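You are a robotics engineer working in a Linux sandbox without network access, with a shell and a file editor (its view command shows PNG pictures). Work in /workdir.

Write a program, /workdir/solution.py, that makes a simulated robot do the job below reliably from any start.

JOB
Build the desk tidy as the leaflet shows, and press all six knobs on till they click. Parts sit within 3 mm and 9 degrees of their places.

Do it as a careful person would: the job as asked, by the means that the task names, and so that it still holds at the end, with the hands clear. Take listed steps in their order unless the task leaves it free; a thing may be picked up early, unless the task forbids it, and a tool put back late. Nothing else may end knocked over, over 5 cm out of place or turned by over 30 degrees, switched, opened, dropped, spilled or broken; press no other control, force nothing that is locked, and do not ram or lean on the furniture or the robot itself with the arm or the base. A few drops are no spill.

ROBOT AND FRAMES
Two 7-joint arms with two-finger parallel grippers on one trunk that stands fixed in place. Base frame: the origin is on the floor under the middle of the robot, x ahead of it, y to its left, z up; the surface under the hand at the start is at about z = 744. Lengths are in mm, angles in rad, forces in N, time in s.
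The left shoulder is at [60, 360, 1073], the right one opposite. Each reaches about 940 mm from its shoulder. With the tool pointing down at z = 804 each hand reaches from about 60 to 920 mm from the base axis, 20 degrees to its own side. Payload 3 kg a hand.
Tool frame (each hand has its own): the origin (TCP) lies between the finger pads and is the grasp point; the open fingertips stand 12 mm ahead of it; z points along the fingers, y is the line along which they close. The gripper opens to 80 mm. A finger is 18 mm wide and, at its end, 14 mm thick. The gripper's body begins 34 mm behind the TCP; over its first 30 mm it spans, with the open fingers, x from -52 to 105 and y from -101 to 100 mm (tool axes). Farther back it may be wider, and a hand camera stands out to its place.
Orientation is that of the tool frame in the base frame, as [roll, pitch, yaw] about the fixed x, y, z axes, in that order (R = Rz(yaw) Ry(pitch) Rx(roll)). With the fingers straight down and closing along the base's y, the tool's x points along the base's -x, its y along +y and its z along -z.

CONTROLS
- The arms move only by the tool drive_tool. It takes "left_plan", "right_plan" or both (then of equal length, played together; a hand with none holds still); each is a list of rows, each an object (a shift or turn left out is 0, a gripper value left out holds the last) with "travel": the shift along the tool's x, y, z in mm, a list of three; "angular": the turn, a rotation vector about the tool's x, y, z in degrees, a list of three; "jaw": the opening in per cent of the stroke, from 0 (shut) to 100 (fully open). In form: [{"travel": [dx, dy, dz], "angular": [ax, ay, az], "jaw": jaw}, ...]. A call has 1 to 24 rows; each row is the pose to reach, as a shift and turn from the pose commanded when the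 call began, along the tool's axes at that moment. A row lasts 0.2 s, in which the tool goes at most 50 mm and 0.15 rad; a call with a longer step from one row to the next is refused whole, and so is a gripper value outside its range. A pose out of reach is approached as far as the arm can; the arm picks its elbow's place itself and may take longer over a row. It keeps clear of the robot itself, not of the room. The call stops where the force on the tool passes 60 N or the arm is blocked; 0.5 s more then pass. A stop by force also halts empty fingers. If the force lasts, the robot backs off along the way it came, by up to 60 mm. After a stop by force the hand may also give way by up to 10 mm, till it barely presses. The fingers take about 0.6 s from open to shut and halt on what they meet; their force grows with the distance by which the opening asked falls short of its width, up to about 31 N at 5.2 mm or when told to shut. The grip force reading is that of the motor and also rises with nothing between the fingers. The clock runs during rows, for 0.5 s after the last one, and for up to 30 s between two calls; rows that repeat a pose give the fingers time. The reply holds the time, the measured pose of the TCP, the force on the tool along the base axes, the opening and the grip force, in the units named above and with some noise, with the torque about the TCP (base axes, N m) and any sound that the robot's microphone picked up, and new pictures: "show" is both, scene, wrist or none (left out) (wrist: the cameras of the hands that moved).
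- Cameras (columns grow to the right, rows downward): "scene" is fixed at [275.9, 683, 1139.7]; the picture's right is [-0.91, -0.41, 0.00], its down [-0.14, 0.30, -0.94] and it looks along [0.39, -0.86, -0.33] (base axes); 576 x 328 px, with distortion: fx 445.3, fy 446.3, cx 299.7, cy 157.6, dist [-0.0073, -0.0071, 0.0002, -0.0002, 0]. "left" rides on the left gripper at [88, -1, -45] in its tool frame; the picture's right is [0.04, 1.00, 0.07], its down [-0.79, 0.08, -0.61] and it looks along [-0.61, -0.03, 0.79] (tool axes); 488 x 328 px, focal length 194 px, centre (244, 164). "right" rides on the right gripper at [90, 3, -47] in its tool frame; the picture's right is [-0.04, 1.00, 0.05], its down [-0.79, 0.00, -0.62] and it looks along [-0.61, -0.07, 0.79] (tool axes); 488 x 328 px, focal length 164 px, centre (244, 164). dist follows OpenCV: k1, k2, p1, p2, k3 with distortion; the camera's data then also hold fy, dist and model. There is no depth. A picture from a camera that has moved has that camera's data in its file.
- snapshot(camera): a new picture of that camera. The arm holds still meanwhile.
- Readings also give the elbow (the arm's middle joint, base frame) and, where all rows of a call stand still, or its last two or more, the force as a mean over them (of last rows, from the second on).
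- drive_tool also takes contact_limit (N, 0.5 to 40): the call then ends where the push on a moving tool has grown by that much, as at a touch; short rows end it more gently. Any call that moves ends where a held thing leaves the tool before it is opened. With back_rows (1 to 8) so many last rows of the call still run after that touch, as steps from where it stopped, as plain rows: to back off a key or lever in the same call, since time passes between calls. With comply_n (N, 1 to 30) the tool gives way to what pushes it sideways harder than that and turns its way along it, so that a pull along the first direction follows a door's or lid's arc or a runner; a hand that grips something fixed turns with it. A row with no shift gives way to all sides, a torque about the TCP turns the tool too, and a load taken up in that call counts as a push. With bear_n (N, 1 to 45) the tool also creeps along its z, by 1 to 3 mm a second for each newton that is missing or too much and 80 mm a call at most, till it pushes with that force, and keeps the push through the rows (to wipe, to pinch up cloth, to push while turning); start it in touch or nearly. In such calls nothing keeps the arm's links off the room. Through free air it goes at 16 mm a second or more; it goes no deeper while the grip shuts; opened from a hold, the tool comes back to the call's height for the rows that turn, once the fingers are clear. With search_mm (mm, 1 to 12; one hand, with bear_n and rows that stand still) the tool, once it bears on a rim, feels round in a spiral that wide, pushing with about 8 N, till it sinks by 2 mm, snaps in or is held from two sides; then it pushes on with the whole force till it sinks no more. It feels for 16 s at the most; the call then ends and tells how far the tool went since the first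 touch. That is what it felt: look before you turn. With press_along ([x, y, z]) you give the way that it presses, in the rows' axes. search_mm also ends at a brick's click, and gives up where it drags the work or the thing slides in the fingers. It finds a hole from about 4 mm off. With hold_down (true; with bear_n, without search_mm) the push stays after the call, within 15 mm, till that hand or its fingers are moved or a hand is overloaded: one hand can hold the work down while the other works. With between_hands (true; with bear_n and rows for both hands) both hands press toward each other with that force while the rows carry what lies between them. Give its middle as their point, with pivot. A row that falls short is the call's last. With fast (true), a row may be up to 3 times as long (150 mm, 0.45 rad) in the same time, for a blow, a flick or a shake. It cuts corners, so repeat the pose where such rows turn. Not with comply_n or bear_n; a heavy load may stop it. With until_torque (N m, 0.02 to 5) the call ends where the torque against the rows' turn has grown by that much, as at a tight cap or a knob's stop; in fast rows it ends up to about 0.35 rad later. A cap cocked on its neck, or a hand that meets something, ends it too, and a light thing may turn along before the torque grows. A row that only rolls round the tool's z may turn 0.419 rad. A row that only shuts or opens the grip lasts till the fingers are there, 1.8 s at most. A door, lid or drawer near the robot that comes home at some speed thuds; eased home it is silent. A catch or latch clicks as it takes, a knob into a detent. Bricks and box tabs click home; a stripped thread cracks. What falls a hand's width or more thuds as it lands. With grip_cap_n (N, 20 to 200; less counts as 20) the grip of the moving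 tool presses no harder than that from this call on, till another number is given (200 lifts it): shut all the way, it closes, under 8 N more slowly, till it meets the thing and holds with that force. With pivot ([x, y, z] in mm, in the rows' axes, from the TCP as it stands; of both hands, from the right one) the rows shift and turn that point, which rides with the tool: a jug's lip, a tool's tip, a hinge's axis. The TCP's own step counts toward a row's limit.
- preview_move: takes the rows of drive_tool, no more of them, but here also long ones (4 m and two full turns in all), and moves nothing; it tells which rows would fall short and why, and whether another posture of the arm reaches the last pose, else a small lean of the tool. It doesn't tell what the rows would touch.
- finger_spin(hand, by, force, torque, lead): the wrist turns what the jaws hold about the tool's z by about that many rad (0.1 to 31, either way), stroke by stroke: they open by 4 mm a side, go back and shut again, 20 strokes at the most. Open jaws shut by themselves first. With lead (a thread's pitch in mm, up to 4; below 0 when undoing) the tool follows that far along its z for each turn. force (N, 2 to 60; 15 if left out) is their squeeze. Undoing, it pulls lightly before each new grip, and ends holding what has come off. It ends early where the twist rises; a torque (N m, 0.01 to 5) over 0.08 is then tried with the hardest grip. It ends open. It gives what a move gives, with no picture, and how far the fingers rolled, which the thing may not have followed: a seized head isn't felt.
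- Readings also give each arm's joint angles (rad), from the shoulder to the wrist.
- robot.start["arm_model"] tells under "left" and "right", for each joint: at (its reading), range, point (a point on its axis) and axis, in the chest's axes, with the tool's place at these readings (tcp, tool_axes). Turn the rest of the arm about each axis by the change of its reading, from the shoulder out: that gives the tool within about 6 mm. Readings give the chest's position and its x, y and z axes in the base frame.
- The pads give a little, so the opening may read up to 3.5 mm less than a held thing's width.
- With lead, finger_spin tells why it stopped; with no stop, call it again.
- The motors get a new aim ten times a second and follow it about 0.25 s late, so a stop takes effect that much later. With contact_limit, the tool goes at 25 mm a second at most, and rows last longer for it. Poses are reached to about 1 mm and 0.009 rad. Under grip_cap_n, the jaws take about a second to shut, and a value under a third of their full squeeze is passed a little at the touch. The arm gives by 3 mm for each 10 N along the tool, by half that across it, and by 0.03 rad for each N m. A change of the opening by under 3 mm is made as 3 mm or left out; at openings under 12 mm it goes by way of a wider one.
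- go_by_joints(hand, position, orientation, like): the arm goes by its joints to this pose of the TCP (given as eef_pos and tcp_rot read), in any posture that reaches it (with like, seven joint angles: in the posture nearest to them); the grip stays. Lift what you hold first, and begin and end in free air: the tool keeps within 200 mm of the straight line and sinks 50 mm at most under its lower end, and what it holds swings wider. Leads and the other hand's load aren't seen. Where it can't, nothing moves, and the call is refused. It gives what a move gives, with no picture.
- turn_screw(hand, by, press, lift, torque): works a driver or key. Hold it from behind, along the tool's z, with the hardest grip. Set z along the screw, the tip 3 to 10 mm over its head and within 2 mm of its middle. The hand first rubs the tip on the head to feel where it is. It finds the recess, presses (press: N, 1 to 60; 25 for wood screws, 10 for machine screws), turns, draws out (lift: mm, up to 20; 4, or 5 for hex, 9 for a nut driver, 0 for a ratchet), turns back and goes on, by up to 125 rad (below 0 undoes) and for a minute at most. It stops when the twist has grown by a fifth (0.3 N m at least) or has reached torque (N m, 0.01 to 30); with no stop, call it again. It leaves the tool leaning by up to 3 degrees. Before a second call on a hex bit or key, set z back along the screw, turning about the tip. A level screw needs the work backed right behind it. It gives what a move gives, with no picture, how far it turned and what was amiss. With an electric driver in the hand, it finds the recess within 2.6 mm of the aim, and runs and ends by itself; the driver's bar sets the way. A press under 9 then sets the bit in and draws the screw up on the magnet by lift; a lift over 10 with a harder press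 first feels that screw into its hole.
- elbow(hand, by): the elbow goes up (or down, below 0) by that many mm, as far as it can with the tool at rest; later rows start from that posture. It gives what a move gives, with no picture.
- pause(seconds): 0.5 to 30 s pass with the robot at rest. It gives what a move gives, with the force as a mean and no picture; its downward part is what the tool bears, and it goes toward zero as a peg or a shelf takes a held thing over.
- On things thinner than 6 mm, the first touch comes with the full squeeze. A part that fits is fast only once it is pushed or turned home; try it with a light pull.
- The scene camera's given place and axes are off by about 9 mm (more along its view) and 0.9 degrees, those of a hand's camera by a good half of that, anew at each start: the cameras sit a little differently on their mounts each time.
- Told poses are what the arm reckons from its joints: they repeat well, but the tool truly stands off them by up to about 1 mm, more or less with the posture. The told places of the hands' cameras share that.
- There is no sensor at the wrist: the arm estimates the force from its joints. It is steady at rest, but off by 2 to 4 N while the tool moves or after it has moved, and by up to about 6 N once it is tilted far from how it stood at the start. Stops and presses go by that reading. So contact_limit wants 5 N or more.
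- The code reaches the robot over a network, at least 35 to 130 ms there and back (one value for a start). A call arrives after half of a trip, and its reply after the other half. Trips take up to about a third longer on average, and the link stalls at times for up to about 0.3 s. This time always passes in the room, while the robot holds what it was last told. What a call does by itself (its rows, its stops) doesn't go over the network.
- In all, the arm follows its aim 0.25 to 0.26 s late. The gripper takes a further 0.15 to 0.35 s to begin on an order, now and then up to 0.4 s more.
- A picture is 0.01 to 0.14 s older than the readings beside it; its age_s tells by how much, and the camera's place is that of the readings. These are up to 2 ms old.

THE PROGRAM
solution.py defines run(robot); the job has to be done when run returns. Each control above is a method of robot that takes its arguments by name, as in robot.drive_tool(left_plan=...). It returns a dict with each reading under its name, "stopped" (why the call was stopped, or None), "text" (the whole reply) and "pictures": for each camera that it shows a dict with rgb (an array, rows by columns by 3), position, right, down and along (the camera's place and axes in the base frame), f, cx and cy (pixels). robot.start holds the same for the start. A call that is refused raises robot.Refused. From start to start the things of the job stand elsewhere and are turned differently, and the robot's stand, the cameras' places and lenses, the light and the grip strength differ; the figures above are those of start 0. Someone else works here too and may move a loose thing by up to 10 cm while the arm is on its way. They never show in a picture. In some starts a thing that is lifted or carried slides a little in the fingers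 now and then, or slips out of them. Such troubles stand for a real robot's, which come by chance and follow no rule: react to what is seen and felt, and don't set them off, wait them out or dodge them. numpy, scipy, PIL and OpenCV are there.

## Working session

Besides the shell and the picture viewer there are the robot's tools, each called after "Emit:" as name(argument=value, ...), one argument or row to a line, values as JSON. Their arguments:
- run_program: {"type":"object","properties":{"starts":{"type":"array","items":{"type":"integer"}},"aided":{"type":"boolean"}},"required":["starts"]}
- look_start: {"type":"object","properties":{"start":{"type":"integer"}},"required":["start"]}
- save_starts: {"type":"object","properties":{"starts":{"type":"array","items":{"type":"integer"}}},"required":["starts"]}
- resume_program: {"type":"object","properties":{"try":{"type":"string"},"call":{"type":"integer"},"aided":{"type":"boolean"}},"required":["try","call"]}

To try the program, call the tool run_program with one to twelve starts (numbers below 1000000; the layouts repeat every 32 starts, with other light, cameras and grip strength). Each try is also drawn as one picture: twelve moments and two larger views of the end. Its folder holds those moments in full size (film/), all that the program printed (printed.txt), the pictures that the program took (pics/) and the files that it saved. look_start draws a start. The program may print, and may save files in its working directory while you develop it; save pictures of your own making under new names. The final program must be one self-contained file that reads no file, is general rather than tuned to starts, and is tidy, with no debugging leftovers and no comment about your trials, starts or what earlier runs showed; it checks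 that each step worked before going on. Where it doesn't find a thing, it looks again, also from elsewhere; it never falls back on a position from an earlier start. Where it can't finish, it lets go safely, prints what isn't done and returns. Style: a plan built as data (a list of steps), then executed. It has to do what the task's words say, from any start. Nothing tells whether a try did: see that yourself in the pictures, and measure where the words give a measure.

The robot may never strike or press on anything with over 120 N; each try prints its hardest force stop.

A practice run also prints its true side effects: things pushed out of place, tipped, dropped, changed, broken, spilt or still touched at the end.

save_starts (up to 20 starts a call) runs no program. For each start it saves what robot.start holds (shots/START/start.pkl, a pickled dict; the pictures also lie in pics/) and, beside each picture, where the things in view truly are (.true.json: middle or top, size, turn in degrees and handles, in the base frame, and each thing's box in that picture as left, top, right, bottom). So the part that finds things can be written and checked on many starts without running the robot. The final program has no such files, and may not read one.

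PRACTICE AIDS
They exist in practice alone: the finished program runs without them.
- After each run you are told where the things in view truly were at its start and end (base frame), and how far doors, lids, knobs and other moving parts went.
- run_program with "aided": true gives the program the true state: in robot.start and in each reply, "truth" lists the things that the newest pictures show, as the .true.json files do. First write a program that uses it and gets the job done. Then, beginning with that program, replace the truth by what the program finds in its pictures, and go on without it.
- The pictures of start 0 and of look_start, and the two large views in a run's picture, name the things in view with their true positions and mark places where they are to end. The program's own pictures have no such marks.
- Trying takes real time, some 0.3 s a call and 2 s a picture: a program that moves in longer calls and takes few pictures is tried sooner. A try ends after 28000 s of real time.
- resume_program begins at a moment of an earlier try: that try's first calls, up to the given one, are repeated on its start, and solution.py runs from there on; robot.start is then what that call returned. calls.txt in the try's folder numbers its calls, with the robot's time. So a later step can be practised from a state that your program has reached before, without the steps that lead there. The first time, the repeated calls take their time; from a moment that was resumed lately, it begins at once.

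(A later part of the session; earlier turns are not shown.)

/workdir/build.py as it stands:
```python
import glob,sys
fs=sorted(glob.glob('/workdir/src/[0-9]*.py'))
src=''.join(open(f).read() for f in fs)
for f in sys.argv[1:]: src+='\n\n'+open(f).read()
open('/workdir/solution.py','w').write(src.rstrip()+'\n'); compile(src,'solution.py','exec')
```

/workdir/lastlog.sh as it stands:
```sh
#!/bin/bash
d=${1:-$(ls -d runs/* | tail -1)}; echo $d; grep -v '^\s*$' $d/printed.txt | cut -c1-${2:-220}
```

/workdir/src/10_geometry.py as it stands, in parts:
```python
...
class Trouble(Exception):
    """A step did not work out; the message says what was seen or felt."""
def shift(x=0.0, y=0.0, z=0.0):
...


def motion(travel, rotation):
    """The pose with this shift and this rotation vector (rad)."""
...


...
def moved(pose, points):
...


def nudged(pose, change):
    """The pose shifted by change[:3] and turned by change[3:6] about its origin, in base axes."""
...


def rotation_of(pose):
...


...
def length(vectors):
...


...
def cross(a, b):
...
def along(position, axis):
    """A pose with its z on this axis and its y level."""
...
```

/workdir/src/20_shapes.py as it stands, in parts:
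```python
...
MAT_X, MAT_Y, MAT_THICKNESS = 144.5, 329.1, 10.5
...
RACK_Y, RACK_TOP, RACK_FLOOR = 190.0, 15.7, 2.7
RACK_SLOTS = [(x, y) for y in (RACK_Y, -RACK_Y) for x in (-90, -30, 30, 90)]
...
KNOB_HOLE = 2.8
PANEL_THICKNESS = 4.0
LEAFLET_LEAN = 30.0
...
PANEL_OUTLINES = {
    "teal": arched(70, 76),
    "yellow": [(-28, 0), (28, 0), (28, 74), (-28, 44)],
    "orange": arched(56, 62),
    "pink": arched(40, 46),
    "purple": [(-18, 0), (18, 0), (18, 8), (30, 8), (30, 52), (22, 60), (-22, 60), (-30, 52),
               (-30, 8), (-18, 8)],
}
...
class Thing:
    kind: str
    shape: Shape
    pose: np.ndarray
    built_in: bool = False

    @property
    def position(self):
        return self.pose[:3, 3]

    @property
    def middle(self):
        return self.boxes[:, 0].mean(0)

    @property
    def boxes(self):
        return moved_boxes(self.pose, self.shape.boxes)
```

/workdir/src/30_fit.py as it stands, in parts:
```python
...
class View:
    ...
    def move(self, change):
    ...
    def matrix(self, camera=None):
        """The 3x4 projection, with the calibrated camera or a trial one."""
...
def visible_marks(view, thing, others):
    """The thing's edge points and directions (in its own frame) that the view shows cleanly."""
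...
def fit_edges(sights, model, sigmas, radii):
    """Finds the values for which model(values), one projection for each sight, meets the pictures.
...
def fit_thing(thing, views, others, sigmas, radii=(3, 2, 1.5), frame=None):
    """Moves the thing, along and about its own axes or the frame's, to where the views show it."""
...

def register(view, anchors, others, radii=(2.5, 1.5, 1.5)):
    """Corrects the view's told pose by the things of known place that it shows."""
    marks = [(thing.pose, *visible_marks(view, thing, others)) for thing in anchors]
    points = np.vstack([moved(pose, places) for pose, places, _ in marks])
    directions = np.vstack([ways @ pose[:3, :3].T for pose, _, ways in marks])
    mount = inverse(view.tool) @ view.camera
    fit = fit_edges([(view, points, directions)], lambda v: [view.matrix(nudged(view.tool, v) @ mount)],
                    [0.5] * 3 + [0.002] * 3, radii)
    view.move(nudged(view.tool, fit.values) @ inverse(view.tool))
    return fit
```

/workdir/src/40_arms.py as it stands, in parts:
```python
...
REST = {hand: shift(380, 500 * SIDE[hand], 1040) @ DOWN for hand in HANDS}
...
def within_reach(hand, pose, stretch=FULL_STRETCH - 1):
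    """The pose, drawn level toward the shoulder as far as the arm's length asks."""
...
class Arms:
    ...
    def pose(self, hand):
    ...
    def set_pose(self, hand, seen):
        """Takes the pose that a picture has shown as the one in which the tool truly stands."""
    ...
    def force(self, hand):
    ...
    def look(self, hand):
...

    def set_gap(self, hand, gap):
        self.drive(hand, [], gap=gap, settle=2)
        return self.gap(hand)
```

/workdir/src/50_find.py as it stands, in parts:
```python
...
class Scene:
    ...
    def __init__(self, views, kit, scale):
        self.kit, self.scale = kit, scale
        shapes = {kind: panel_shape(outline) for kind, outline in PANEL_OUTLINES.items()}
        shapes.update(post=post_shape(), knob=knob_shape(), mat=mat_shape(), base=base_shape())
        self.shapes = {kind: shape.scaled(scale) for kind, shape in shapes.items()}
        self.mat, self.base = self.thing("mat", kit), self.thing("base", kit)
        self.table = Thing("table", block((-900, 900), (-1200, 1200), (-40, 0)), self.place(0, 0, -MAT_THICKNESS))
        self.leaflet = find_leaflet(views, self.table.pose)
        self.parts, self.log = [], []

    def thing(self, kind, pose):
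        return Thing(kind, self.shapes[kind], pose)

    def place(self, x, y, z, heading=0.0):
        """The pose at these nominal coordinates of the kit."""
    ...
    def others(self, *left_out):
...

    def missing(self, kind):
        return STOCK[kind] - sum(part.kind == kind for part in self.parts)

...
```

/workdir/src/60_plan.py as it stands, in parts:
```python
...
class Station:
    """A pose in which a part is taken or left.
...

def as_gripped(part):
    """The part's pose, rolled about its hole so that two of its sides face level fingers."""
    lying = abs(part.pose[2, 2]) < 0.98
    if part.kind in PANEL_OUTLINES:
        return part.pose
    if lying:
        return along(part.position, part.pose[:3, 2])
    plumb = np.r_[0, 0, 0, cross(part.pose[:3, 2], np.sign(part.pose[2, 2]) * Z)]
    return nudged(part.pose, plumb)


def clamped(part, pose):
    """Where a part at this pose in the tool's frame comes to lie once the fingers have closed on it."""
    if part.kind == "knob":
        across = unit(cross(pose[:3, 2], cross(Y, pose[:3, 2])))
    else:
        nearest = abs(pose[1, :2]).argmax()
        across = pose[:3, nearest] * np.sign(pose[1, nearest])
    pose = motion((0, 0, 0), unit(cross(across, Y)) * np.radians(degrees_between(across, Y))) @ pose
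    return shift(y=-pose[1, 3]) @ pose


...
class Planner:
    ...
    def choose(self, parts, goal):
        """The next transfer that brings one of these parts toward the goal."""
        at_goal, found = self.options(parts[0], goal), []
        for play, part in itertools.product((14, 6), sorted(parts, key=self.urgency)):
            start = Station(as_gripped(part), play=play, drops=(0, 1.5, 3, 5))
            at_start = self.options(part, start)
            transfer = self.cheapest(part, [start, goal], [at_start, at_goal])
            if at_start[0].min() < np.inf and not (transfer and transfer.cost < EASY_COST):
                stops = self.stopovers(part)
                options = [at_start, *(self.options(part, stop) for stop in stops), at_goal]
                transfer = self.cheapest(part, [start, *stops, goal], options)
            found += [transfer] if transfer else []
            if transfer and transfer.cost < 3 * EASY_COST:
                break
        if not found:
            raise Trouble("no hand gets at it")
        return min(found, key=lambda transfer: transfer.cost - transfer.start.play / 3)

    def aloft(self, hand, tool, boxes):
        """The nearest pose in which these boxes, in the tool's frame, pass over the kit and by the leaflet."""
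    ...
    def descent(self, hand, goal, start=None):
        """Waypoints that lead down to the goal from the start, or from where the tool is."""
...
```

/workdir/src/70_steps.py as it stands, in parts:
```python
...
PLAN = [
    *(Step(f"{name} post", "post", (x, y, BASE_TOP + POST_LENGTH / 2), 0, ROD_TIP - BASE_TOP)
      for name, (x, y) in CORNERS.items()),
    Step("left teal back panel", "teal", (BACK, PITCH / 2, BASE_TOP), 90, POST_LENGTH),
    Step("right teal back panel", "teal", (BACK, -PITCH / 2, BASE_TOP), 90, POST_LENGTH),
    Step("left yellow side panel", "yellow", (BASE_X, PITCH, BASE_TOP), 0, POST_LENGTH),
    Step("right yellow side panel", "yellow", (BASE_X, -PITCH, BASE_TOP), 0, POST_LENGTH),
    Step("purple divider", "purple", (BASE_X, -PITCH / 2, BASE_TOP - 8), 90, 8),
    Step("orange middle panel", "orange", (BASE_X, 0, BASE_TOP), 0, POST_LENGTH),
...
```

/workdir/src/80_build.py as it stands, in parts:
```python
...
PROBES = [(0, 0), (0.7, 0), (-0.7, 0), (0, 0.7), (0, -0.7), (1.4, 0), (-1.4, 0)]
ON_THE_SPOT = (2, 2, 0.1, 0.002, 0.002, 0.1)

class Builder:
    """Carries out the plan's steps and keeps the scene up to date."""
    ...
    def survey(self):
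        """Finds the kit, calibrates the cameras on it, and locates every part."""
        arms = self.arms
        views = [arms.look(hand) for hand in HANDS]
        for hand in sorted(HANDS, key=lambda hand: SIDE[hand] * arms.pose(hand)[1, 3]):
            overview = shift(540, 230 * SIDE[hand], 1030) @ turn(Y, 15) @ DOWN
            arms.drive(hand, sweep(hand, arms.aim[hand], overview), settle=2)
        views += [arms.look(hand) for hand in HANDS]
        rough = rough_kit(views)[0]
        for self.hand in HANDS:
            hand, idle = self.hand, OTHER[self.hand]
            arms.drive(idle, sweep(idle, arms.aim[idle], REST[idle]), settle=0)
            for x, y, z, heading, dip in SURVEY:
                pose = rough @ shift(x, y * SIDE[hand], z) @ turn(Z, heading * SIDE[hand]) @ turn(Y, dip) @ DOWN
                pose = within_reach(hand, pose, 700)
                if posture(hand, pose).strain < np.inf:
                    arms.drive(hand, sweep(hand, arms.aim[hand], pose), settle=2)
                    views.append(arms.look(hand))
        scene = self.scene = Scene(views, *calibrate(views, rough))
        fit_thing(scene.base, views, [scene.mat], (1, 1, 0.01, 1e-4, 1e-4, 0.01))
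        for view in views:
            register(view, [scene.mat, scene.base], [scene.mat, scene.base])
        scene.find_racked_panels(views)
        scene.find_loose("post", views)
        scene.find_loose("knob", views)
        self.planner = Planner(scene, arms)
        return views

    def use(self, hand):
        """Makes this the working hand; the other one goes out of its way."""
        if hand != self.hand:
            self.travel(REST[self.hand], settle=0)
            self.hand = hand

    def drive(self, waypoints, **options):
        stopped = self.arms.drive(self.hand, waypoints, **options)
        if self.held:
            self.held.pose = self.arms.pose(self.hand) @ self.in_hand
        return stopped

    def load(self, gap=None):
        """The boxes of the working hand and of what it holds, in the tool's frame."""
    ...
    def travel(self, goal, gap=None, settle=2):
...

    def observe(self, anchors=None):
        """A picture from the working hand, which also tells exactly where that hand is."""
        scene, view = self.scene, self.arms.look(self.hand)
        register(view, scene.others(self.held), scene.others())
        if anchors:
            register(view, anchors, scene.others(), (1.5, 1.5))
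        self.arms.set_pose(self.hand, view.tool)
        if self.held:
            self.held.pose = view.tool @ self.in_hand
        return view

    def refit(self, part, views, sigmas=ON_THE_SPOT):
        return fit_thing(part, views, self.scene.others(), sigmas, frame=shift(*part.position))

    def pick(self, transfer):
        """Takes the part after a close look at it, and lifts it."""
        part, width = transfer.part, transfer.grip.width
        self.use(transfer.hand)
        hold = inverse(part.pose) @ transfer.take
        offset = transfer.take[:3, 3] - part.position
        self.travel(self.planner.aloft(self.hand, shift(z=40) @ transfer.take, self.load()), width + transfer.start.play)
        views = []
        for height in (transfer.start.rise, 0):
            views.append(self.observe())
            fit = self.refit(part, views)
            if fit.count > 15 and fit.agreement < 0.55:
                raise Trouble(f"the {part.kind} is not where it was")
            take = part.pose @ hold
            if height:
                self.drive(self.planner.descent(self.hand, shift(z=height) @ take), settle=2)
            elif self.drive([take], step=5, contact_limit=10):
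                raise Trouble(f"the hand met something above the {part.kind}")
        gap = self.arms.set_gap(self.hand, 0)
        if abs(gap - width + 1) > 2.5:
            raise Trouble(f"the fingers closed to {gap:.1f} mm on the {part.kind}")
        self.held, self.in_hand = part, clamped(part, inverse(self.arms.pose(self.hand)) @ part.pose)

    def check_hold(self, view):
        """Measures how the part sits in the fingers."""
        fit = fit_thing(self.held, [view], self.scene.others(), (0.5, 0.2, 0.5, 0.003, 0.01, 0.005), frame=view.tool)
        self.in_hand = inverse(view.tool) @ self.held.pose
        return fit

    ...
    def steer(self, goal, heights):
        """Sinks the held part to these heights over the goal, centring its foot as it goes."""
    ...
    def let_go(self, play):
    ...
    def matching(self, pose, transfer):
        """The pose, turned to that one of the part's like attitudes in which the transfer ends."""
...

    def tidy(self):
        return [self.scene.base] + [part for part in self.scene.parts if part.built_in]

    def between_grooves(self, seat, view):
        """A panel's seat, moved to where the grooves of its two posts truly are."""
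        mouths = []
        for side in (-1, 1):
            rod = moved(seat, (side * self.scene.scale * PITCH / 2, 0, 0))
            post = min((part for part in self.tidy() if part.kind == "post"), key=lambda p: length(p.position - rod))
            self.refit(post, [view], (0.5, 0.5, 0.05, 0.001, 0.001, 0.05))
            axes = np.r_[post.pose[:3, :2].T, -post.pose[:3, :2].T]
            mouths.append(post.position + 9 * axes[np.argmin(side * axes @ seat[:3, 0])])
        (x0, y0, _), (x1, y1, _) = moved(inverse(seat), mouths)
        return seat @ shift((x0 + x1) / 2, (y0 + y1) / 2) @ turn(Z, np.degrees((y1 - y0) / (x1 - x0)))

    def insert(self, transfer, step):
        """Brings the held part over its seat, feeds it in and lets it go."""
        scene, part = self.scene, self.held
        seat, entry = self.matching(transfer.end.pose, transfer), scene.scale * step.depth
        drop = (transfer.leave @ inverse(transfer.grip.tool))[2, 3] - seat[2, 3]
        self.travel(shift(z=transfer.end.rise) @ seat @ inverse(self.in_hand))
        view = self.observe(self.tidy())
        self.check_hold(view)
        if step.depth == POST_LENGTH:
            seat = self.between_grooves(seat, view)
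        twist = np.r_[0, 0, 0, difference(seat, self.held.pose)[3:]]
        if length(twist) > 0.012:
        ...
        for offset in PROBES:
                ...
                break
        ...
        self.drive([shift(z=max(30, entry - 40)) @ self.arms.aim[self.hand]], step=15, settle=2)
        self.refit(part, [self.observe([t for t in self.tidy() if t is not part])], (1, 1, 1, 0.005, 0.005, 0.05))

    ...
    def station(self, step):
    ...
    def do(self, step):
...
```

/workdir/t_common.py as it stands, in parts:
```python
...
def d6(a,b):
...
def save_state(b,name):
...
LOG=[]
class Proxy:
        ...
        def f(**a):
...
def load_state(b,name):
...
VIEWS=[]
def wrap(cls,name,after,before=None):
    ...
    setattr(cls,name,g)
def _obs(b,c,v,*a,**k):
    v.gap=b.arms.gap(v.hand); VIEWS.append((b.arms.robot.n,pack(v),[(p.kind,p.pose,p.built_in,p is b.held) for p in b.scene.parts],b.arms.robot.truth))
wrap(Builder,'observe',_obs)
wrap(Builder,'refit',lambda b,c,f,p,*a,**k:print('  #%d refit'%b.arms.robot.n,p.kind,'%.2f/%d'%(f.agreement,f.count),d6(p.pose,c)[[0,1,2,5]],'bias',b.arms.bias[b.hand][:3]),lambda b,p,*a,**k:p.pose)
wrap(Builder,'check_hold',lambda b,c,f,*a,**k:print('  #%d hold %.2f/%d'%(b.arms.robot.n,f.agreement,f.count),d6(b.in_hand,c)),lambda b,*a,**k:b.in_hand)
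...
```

```bash
cd /workdir && python - <<'E'
def sub(f,a,b):
    s=open(f).read(); assert s.count(a)==1,(f,a,s.count(a)); open(f,'w').write(s.replace(a,b))
def between(f,a,b,new):
    s=open(f).read(); i=s.index(a); j=s.index(b,i+1) if b else len(s); open(f,'w').write(s[:i]+new+s[j:])
open('ed.py','w').write('''def sub(f,a,b):
    s=open(f).read(); assert s.count(a)==1,(f,a,s.count(a)); open(f,'w').write(s.replace(a,b))
def between(f,a,b,new):
    s=open(f).read(); assert s.count(a)==1,(f,a,s.count(a)); i=s.index(a); j=s.index(b,i+1) if b else len(s); open(f,'w').write(s[:i]+new+s[j:])
import glob
G,SH,FIT,ARM,FIND,PL,ST,B=sorted(glob.glob('/workdir/src/[1-8]0_*.py'))
''')
from ed import *
between(FIT,'def register(',None,'''def register(view, anchors, others, radii=(2.5, 1.5, 1.5), slides=((0, 0),)):
    """Corrects the view's told pose by the anchors, which may have slid together on the table.

    The fit starts from each of the slides in turn; it returns the slide found and its fit.
    """
    marks = [(thing.pose, *visible_marks(view, thing, others)) for thing in anchors]
    points = np.vstack([moved(pose, places) for pose, places, _ in marks])
    directions = np.vstack([ways @ pose[:3, :3].T for pose, _, ways in marks])
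    mount, pivot, found = inverse(view.tool) @ view.camera, anchors[0].pose, []
    for x, y in slides:
        def slide(values):
            return pivot @ motion((x + values[6], y + values[7], 0), values[8] * Z) @ inverse(pivot)

        fit = fit_edges([(view, points, directions)], lambda v: [view.matrix(nudged(view.tool, v) @ mount) @ slide(v)],
                        [0.5] * 3 + [0.002] * 3 + [0.7, 0.7, 0.003], radii)
        found.append((slide(fit.values), fit))
        if fit.agreement > 0.88:
            break
    change, fit = max(found, key=lambda result: result[1].agreement)
    view.move(nudged(view.tool, fit.values) @ inverse(view.tool))
    return change, fit


''')
sub(SH,'''[(-18, 0), (18, 0), (18, 8), (30, 8), (30, 52), (22, 60), (-22, 60), (-30, 52),
               (-30, 8), (-18, 8)]''','''[(-18, 0), (18, 0), (18, TAB), (30, TAB), (30, 51), (21, 60), (-21, 60), (-30, 51),
               (-30, TAB), (-18, TAB)]''')
sub(SH,'PANEL_THICKNESS = 4.0','PANEL_THICKNESS, TAB = 4.0, 9.0')
sub(ST,'BASE_TOP - 8), 90, 8)','BASE_TOP - TAB), 90, TAB)')
sub(FIND,'        self.kit, self.scale = kit, scale\n','        self.scale = scale\n')
sub(FIND,'''    def thing(self, kind, pose):''','''    @property
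    def kit(self):
        return self.mat.pose

    def thing(self, kind, pose):''')
sub(FIND,'''    def missing(self, kind):''','''    def on_mat(self, *left_out):
        """The mat and all that rides on it."""
        back, border = inverse(self.kit), self.scale * np.array([MAT_X, MAT_Y])
        return [self.mat, self.base] + [part for part in self.parts if part not in left_out
                                        and (abs(moved(back, part.middle)[:2]) < border).all()]

    def tidy(self, *left_out):
        return [self.base] + [part for part in self.parts if part.built_in and part not in left_out]

    def slot_of(self, panel):
        """The panel's pose when it stands straight in the rack's slot that it is in, or None."""
        for x, y in RACK_SLOTS:
            for slot in (self.place(x, y, RACK_FLOOR, heading) for heading in (90, -90)):
                within = inverse(slot) @ panel.pose
                if (abs(within[:3, 3]) < (8, 4, 4)).all() and length(rotation_of(within)) < 0.15:
                    return slot @ shift(within[0, 3])
        return None

    def as_gripped(self, part):
        """The pose that the part takes between level fingers."""
        if part.kind in PANEL_OUTLINES:
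            slot = self.slot_of(part)
            return part.pose if slot is None else slot
        if abs(part.pose[2, 2]) < 0.98:
            return along(part.position, part.pose[:3, 2])
        return nudged(part.pose, np.r_[0, 0, 0, cross(part.pose[:3, 2], np.sign(part.pose[2, 2]) * Z)])

    def missing(self, kind):''')
between(PL,'def as_gripped(','def clamped(','')
sub(PL,'Station(as_gripped(part)','Station(self.scene.as_gripped(part)')
sub(ARM,'''    def set_gap(self''','''    def twisted(self, hand):
        return abs(self.reading[f"{hand}_joint angles"][2]) > 0.45

    def untwist(self, hand):
        """Brings the elbow back on top, with the tool in free air."""
        angles = np.array(self.reading[f"{hand}_joint angles"])
        like = angles + angles[2] * np.array([np.cos(angles[1]), 0, -1, 0, np.sin(angles[1]), 0, 0])
        self.reading = self.robot.go_by_joints(hand=hand, position=self.reading[f"{hand}_eef_pos"],
                                               orientation=self.reading[f"{hand}_tcp_rot"], like=like.tolist())
        self.aim[hand] = self.pose(hand)

    def set_gap(self''')
sub(B,'''            register(view, [scene.mat, scene.base], [scene.mat, scene.base])''','''            view.move(inverse(register(view, scene.on_mat(), scene.on_mat())[0]))''')
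between(B,'    def observe(','    def check_hold(','''    def observe(self, anchors=None):
        """A picture from the working hand, which also tells exactly where that hand and the mat are."""
        scene, view = self.scene, self.arms.look(self.hand)
        riding = scene.on_mat(self.held)
        slide, self.fit = register(view, riding, scene.others(), slides=SLIDES)
        for thing in riding:
            thing.pose = slide @ thing.pose
        if anchors:
            view.move(inverse(register(view, anchors, scene.others(), (1.5, 1.5))[0]))
        self.arms.set_pose(self.hand, view.tool)
        if self.held:
            self.held.pose = view.tool @ self.in_hand
        return view

    def refit(self, part, view, sigmas=ON_THE_SPOT):
        if part.kind in PANEL_OUTLINES and self.scene.slot_of(part) is not None:
            part.pose = self.scene.slot_of(part)
            return fit_thing(part, [view], self.scene.others(), IN_THE_SLOT, (4, 3, 2, 1.5))
        return fit_thing(part, [view], self.scene.others(), sigmas, frame=shift(*part.position))

    def pick(self, transfer):
        """Takes the part after a close look at it, and lifts it."""
        scene, part, width = self.scene, transfer.part, transfer.grip.width
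        self.use(transfer.hand)
        hold = inverse(transfer.start.pose) @ transfer.take
        self.travel(self.planner.aloft(self.hand, shift(z=40) @ transfer.take, self.load()), width + transfer.start.play)
        for height in (transfer.start.rise, 0):
            fit = self.refit(part, self.observe())
            if fit.count > 15 and fit.agreement < 0.55:
                raise Trouble(f"the {part.kind} is not where it was")
            take = scene.as_gripped(part) @ hold
            if height:
                self.drive(self.planner.descent(self.hand, shift(z=height) @ take), settle=2)
            elif self.drive([take], step=5, contact_limit=10):
                raise Trouble(f"the hand met something above the {part.kind}")
        gap = self.arms.set_gap(self.hand, 0)
        if abs(gap - width + 1) > 2.5:
            raise Trouble(f"the fingers closed to {gap:.1f} mm on the {part.kind}")
        self.held, self.in_hand = part, clamped(part, inverse(self.arms.pose(self.hand)) @ scene.as_gripped(part))
        self.drive([shift(z=16) @ self.arms.aim[self.hand]], step=6, settle=0)

''')
between(B,'    def use(','    def drive(','''    def use(self, hand):
        """Makes this the working hand; the other one goes out of its way."""
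        arms = self.arms
        if arms.twisted(self.hand):
            self.travel(within_reach(self.hand, shift(z=50) @ self.planner.aloft(self.hand, arms.aim[self.hand], self.load()), 640))
            arms.untwist(self.hand)
        if hand != self.hand:
            self.travel(REST[self.hand], settle=0)
            self.hand = hand

''')
between(B,'    def tidy(','    def between_grooves','')
s=open(B).read().replace('self.observe([t for t in self.tidy() if t is not part])','self.observe(scene.tidy(part))').replace('[self.observe(scene.tidy(part))]','self.observe(scene.tidy(part))').replace('self.tidy()','self.scene.tidy()').replace('self.refit(post, [view],','self.refit(post, view,')
s=s.replace('ON_THE_SPOT = (2, 2, 0.1, 0.002, 0.002, 0.1)','''SLIDES = sorted(itertools.product(range(-9, 10, 3), repeat=2), key=length)
ON_THE_SPOT = (2, 2, 0.1, 0.002, 0.002, 0.1)
IN_THE_SLOT = (1, 0.5, 0.05, 0.04, 0.001, 0.01)''')
open(B,'w').write(s)
sub('t_common.py',"wrap(Builder,'observe',_obs)","wrap(Builder,'observe',_obs,lambda b,*a:b.scene.kit)")
sub('t_common.py',"def _obs(b,c,v,*a,**k):\n","def _obs(b,c,v,*a,**k):\n    d=d6(b.scene.kit,c)[[0,1,5]]\n    if b.fit.agreement<.85 or abs(d*[1,1,4]).max()>1: print('  #%d kit %.2f/%d'%(b.arms.robot.n,b.fit.agreement,b.fit.count),d)\n")
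sub('t_common.py',",'bias',b.arms.bias[b.hand][:3])",")")
E
cat > t_knob.py <<'E'
def run(robot):
    r=Proxy(robot,306); b=Builder(r); load_state(b,'/workdir/runs/010_start134/state_12_306.pkl')
    try:
        for i in (12,13): b.do(PLAN[i])
        save_state(b,'state_14_%d.pkl'%r.n)
        st=PLAN[14]; goal=b.station(st); t=b.planner.choose([p for p in b.scene.parts if p.kind=='knob'],goal); b.pick(t)
        seat=b.matching(goal.pose,t)
        b.travel(shift(z=22)@seat@inverse(b.in_hand)); v=b.observe(b.scene.tidy()); b.check_hold(v)
        seat=b.matching(b.station(st).pose,t)
        b.steer(seat,10.3+np.array([7,4.5,3,1.5]))
        for k in range(22):
            b.drive([shift(z=-1)@b.arms.aim[b.hand]],settle=2); f=b.arms.force(b.hand)
            print(r.n,(b.held.position-seat[:3,3]),f,b.arms.gap(b.hand))
            if f[2]>35: break
        b.check_hold(b.observe(b.scene.tidy()))
        p=b.held; b.let_go(8); b.drive([shift(z=30)@b.arms.aim[b.hand]],settle=2); p.pose=seat; b.refit(p,b.observe(),(1,1,1,.01,.01,.01))
    except Trouble as e: print('TROUBLE',e)
    finally: pickle.dump(VIEWS,open('views.pkl','wb')); pickle.dump(LOG,open('log.pkl','wb'))
    print(' '*2500)
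E
python build.py t_common.py t_knob.py
```

```text
(no output)
```

Emit:
resume_program(
  try="runs/010_start134",
  call=306,
  aided=true,
)

```text
start 134: the program ran to its end; ended at 606 s after 86 calls; force stops 0; side effects: the hand isn't clear of tidy knob; picture: runs/014_start134/film.png
truly, at the start (base frame, mm): grooved post middle [501.0, -19.0, 782.0], turned -152.0 degrees; grooved post middle [516.0, 26.0, 782.0], turned 163.0 degrees; grooved post middle [735.0, 294.0, 782.0], turned 166.0 degrees; grooved post middle [563.0, -67.0, 782.0], turned -13.0 degrees; grooved post middle [719.0, -343.0, 772.0], turned 83.0 degrees; grooved post middle [752.0, -114.0, 782.0], turned 143.0 degrees; teal tidy panel middle [611.0, -182.0, 783.0], turned 94.0 degrees; teal tidy panel middle [585.0, 192.0, 783.0], turned 94.0 degrees; yellow tidy panel middle [525.0, 188.0, 782.0], turned -86.0 degrees; yellow tidy panel middle [670.0, -178.0, 782.0], turned 94.0 degrees; orange tidy panel middle [703.0, 201.0, 776.0], turned 94.0 degrees; purple divider middle [729.0, -174.0, 775.0], turned 94.0 degrees; pink tidy panel middle [552.0, -186.0, 769.0], turned 94.0 degrees; pink tidy panel middle [644.0, 196.0, 769.0], turned -86.0 degrees; raspberry knob middle [483.0, 87.0, 751.0], turned 158.0 degrees; raspberry knob middle [510.0, -234.0, 751.0], turned 47.0 degrees
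truly, at the end (base frame, mm): grooved post middle [646.0, -61.0, 794.0], turned -176.0 degrees; grooved post middle [715.0, -56.0, 794.0], turned 94.0 degrees; grooved post middle [642.0, 8.0, 794.0], turned -90.0 degrees; grooved post middle [706.0, 82.0, 794.0], turned -180.0 degrees; grooved post middle [637.0, 77.0, 794.0], turned 5.0 degrees; grooved post middle [711.0, 13.0, 794.0], turned 4.0 degrees; teal tidy panel middle [708.0, 47.0, 792.0], turned 94.0 degrees; teal tidy panel middle [713.0, -22.0, 792.0], turned 94.0 degrees; yellow tidy panel middle [671.0, 80.0, 791.0], turned 5.0 degrees; yellow tidy panel middle [682.0, -59.0, 791.0], turned 4.0 degrees; orange tidy panel middle [677.0, 11.0, 785.0], turned -176.0 degrees; purple divider middle [678.0, -24.0, 775.0], turned 94.0 degrees; pink tidy panel middle [640.0, 42.0, 777.0], turned 94.0 degrees; pink tidy panel middle [643.0, -26.0, 777.0], turned -86.0 degrees; raspberry knob middle [482.0, 87.0, 751.0], turned 157.0 degrees; raspberry knob middle [507.0, -233.0, 751.0], turned 47.0 degrees
```

```bash
cd /workdir && ./lastlog.sh
```

```text
runs/014_start134
 pick left 4.0 [-90, -190, 50] lean0 hd-90 -> [15, 35, 64] lean0 hd-90
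  #311 refit pink 0.96/23 [-0.41 -0.22  0.    0.61]
  #313 refit pink 0.90/30 [ 0.29  0.37 -0.   -0.05]
  #318 hold 0.86/21 [ 0.68 -0.52  0.09  0.13  0.28 -0.43]
  #318 refit post 1.00/80 [ 0.03 -0.57  0.   -2.47]
  #318 refit post 0.94/104 [-0.   -0.11  0.    0.45]
  steer True [-0.32  0.3  79.71] [ 0.09  0.11 -0.3 ]
    #323 {'stopped': "stopped in row 3 (left hand): contact"}
  lower False 60.8 [-0.13  0.08 77.31] [0.1 1.1 3.3]
  steer True [ 0.47  0.07 80.01] [ 0.09  0.11 -0.3 ]
  lower True 60.8 [ 0.7  -0.71 60.61] [-1.6  0.4  0.6]
  lower True 4.0 [ 0.92 -0.47  4.01] [0.6 1.1 2.2]
  #332 kit 0.80/688 [ 0.06 -0.21 -0.08]
  #332 refit pink 0.00/0 [ 0.  0.  0. -0.]
 pick left 5.6 [30, 190, 50] lean0 hd-90 -> [15, -35, 69] lean0 hd-90
  #335 refit pink 1.00/14 [-0.21  0.07 -0.    0.2 ]
  #337 refit pink 0.91/23 [-0.19  0.34  0.    0.39]
  #342 hold 0.48/21 [ 0.07 -0.05  0.07  0.05  0.03 -0.05]
  #342 refit post 0.96/81 [-0.21 -0.7   0.01  0.55]
  #342 refit post 0.84/101 [-0.02 -0.14 -0.   -1.52]
  steer True [ 0.    0.02 80.08] [ 0.09 -0.05 -0.6 ]
  lower True 60.8 [-0.31 -0.07 60.48] [0.9 0.1 2.8]
  lower True 9.0 [0.6  0.12 9.18] [0.2 0.6 2.4]
  #351 kit 0.77/757 [ 0.08 -0.09 -0.01]
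  #351 refit pink 1.00/1 [-0.03  0.42 -0.49  0.  ]
 pick right 3.0 [-25, -130, 13] lean0 hd85 -> [85, 0, 105] lean0 hd0
  #355 refit knob 1.00/40 [-0.07 -0.13  0.01 -0.22]
  #357 refit knob 1.00/33 [ 0.02 -0.11  0.01 -0.6 ]
  #362 kit 0.81/892 [ 0.2  -0.15 -0.05]
  #362 hold 1.00/23 [ 0.38  0.01 -0.27 -0.   -0.15  0.  ]
  steer True [-0.42 -0.11 12.04] [ 0.04 -0.33  0.35]
367 [-0.22  0.31 10.98] [3.2 0.1 1.8] 20.1
368 [-0.22  0.11 10.08] [3.4 0.3 2.1] 20.1
369 [-0.12  0.41  8.88] [3.  0.6 2.4] 20.1
370 [-0.02  0.21  8.18] [3.3 0.7 1.8] 20.1
371 [-0.23  0.21  7.78] [2.4 0.5 3.4] 20.1
372 [-0.32 -0.09  5.58] [3.9 0.9 1.6] 20.1
373 [-0.32 -0.19  4.68] [3.7 0.8 1.6] 20.1
374 [-0.52  0.01  3.48] [3.1 0.6 1.7] 20.1
375 [-0.42 -0.19  2.38] [3.4 0.4 1.6] 20.1
376 [-0.42 -0.19  1.78] [3.6 0.9 2.2] 20.1
377 [-0.42 -0.19  1.78] [3.4 0.8 4.1] 20.1
378 [-0.42 -0.19  1.68] [2.6 0.5 5.9] 20.1
379 [-0.32 -0.19  1.68] [ 2.  -0.1  7.7] 20.1
380 [-0.32 -0.09  1.68] [ 1.3 -0.5  9.6] 20.1
381 [-0.22 -0.09  1.68] [ 0.4 -0.9 11.3] 20.1
382 [-0.22 -0.09  1.68] [ 0.5 -0.9 11.3] 20.1
383 [-0.22  0.01  1.58] [-0.4 -1.5 13. ] 20.1
384 [-0.22  0.02  1.58] [-1.2 -1.6 14.7] 20.1
385 [-0.22  0.12  1.58] [-1.9 -2.2 16.6] 20.1
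386 [-0.12  0.22  1.58] [-2.6 -2.5 18.2] 20.1
387 [-0.02  0.32  1.58] [-3.  -3.1 19.8] 20.1
388 [0.09 0.42 1.48] [-3.6 -3.3 21.6] 20.1
  #389 kit 0.71/850 [ 0.5   0.35 -0.04]
  #389 hold 0.96/23 [ 0.21  0.07 -0.05 -0.   -0.08  0.  ]
  #392 kit 0.80/920 [-0.27  0.28 -0.02]
  #392 refit knob 0.98/40 [-0.4  -0.03  2.   -0.  ]
```

```bash
cd /workdir && tail -2 runs/014_start134/calls.txt; ls runs/014_start134 runs/014_start134/film; cat > t_knob2.py <<'E'
def run(robot):
    r=Proxy(robot,376)
    def show(o): print(o['t'],o['right_eef_pos'],o['right_tcp_rot'],o['right_ft_force'],o['right_finger_gap'])
    show(robot.start)
    for f in (25,35,45):
        o=r.drive_tool(right_plan=[{}]*8,bear_n=f); show(o)
        if 'click' in o['text']: print(o['text']); break
    o=r.drive_tool(right_plan=[{}]*3); show(o)
    o=r.drive_tool(right_plan=[{'travel':[0,0,-3]}]*3); show(o)
    o=r.drive_tool(right_plan=[{'travel':[0,0,3]}]*3); show(o)
    o=r.drive_tool(right_plan=[{'jaw':40}]*3); show(o)
    o=r.drive_tool(right_plan=[{'travel':[0,0,-40]},{'travel':[0,0,-80]}]); show(o)
    print(' '*2500)
E
python build.py t_common.py t_knob2.py
```

```text
391 605.9 s drive_tool
392 605.9 s snapshot
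runs/014_start134:
calls.txt
film
film.png
log.pkl
pics
printed.txt
solution.py
state_14_351.pkl
views.pkl

runs/014_start134/film:
00_483s.png
01_483s.png
02_509s.png
03_509s.png
04_538s.png
05_538s.png
06_567s.png
07_567s.png
08_598s.png
09_598s.png
10_606s.png
11_606s.png
```

Emit:
resume_program(
  try="runs/014_start134",
  call=376,
)

```text
start 134: the program ran to its end; ended at 601 s after 8 calls; force stops 0; side effects: none; picture: runs/015_start134/film.png
truly, at the start (base frame, mm): grooved post middle [501.0, -19.0, 782.0], turned -152.0 degrees; grooved post middle [516.0, 26.0, 782.0], turned 163.0 degrees; grooved post middle [735.0, 294.0, 782.0], turned 166.0 degrees; grooved post middle [563.0, -67.0, 782.0], turned -13.0 degrees; grooved post middle [719.0, -343.0, 772.0], turned 83.0 degrees; grooved post middle [752.0, -114.0, 782.0], turned 143.0 degrees; teal tidy panel middle [611.0, -182.0, 783.0], turned 94.0 degrees; teal tidy panel middle [585.0, 192.0, 783.0], turned 94.0 degrees; yellow tidy panel middle [525.0, 188.0, 782.0], turned -86.0 degrees; yellow tidy panel middle [670.0, -178.0, 782.0], turned 94.0 degrees; orange tidy panel middle [703.0, 201.0, 776.0], turned 94.0 degrees; purple divider middle [729.0, -174.0, 775.0], turned 94.0 degrees; pink tidy panel middle [552.0, -186.0, 769.0], turned 94.0 degrees; pink tidy panel middle [644.0, 196.0, 769.0], turned -86.0 degrees; raspberry knob middle [483.0, 87.0, 751.0], turned 158.0 degrees; raspberry knob middle [510.0, -234.0, 751.0], turned 47.0 degrees
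truly, at the end (base frame, mm): grooved post middle [646.0, -60.0, 794.0], turned -176.0 degrees; grooved post middle [716.0, -56.0, 794.0], turned 94.0 degrees; grooved post middle [642.0, 9.0, 794.0], turned -89.0 degrees; grooved post middle [706.0, 83.0, 794.0], turned -179.0 degrees; grooved post middle [637.0, 78.0, 794.0], turned 4.0 degrees; grooved post middle [711.0, 13.0, 794.0], turned 4.0 degrees; teal tidy panel middle [708.0, 48.0, 792.0], turned 94.0 degrees; teal tidy panel middle [713.0, -22.0, 792.0], turned 94.0 degrees; yellow tidy panel middle [671.0, 81.0, 791.0], turned 5.0 degrees; yellow tidy panel middle [681.0, -58.0, 791.0], turned 4.0 degrees; orange tidy panel middle [676.0, 11.0, 785.0], turned -176.0 degrees; purple divider middle [679.0, -24.0, 775.0], turned 94.0 degrees; pink tidy panel middle [640.0, 43.0, 777.0], turned 94.0 degrees; pink tidy panel middle [643.0, -25.0, 777.0], turned -86.0 degrees; raspberry knob middle [483.0, 87.0, 751.0], turned 157.0 degrees; raspberry knob middle [508.0, -233.0, 751.0], turned 47.0 degrees
```

```bash
cd /workdir && ./lastlog.sh
```

```text
runs/015_start134
587.6 [710.1, 13.0, 847.8] [-3.14, 0.0, -3.072] [3.6, 0.9, 2.2] 20.1
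    #377 {'heard': 'snap'}
589.7 [711.0, 12.9, 846.8] [3.141, 0.002, -3.072] [-4.7, -4.7, 24.2] 20.1
591.9 [711.6, 13.4, 846.7] [3.14, 0.009, -3.07] [-7.3, -6.5, 35.0] 20.1
594.0 [712.5, 13.6, 846.8] [3.138, 0.01, -3.07] [-9.6, -6.9, 44.8] 20.1
595.2 [712.5, 13.7, 846.8] [3.138, 0.01, -3.07] [-9.8, -6.8, 44.6] 20.1
596.4 [712.5, 13.7, 846.9] [3.138, 0.01, -3.07] [-8.5, -6.6, 41.2] 20.1
597.5 [712.5, 13.8, 846.8] [3.138, 0.01, -3.07] [-9.8, -7.6, 44.6] 20.1
600.4 [711.4, 13.9, 846.8] [3.142, 0.007, -3.067] [2.8, 0.0, 0.5] 32.0
601.3 [710.8, 13.2, 899.8] [-3.134, 0.002, -3.075] [2.3, -0.1, 0.7] 32.0
```

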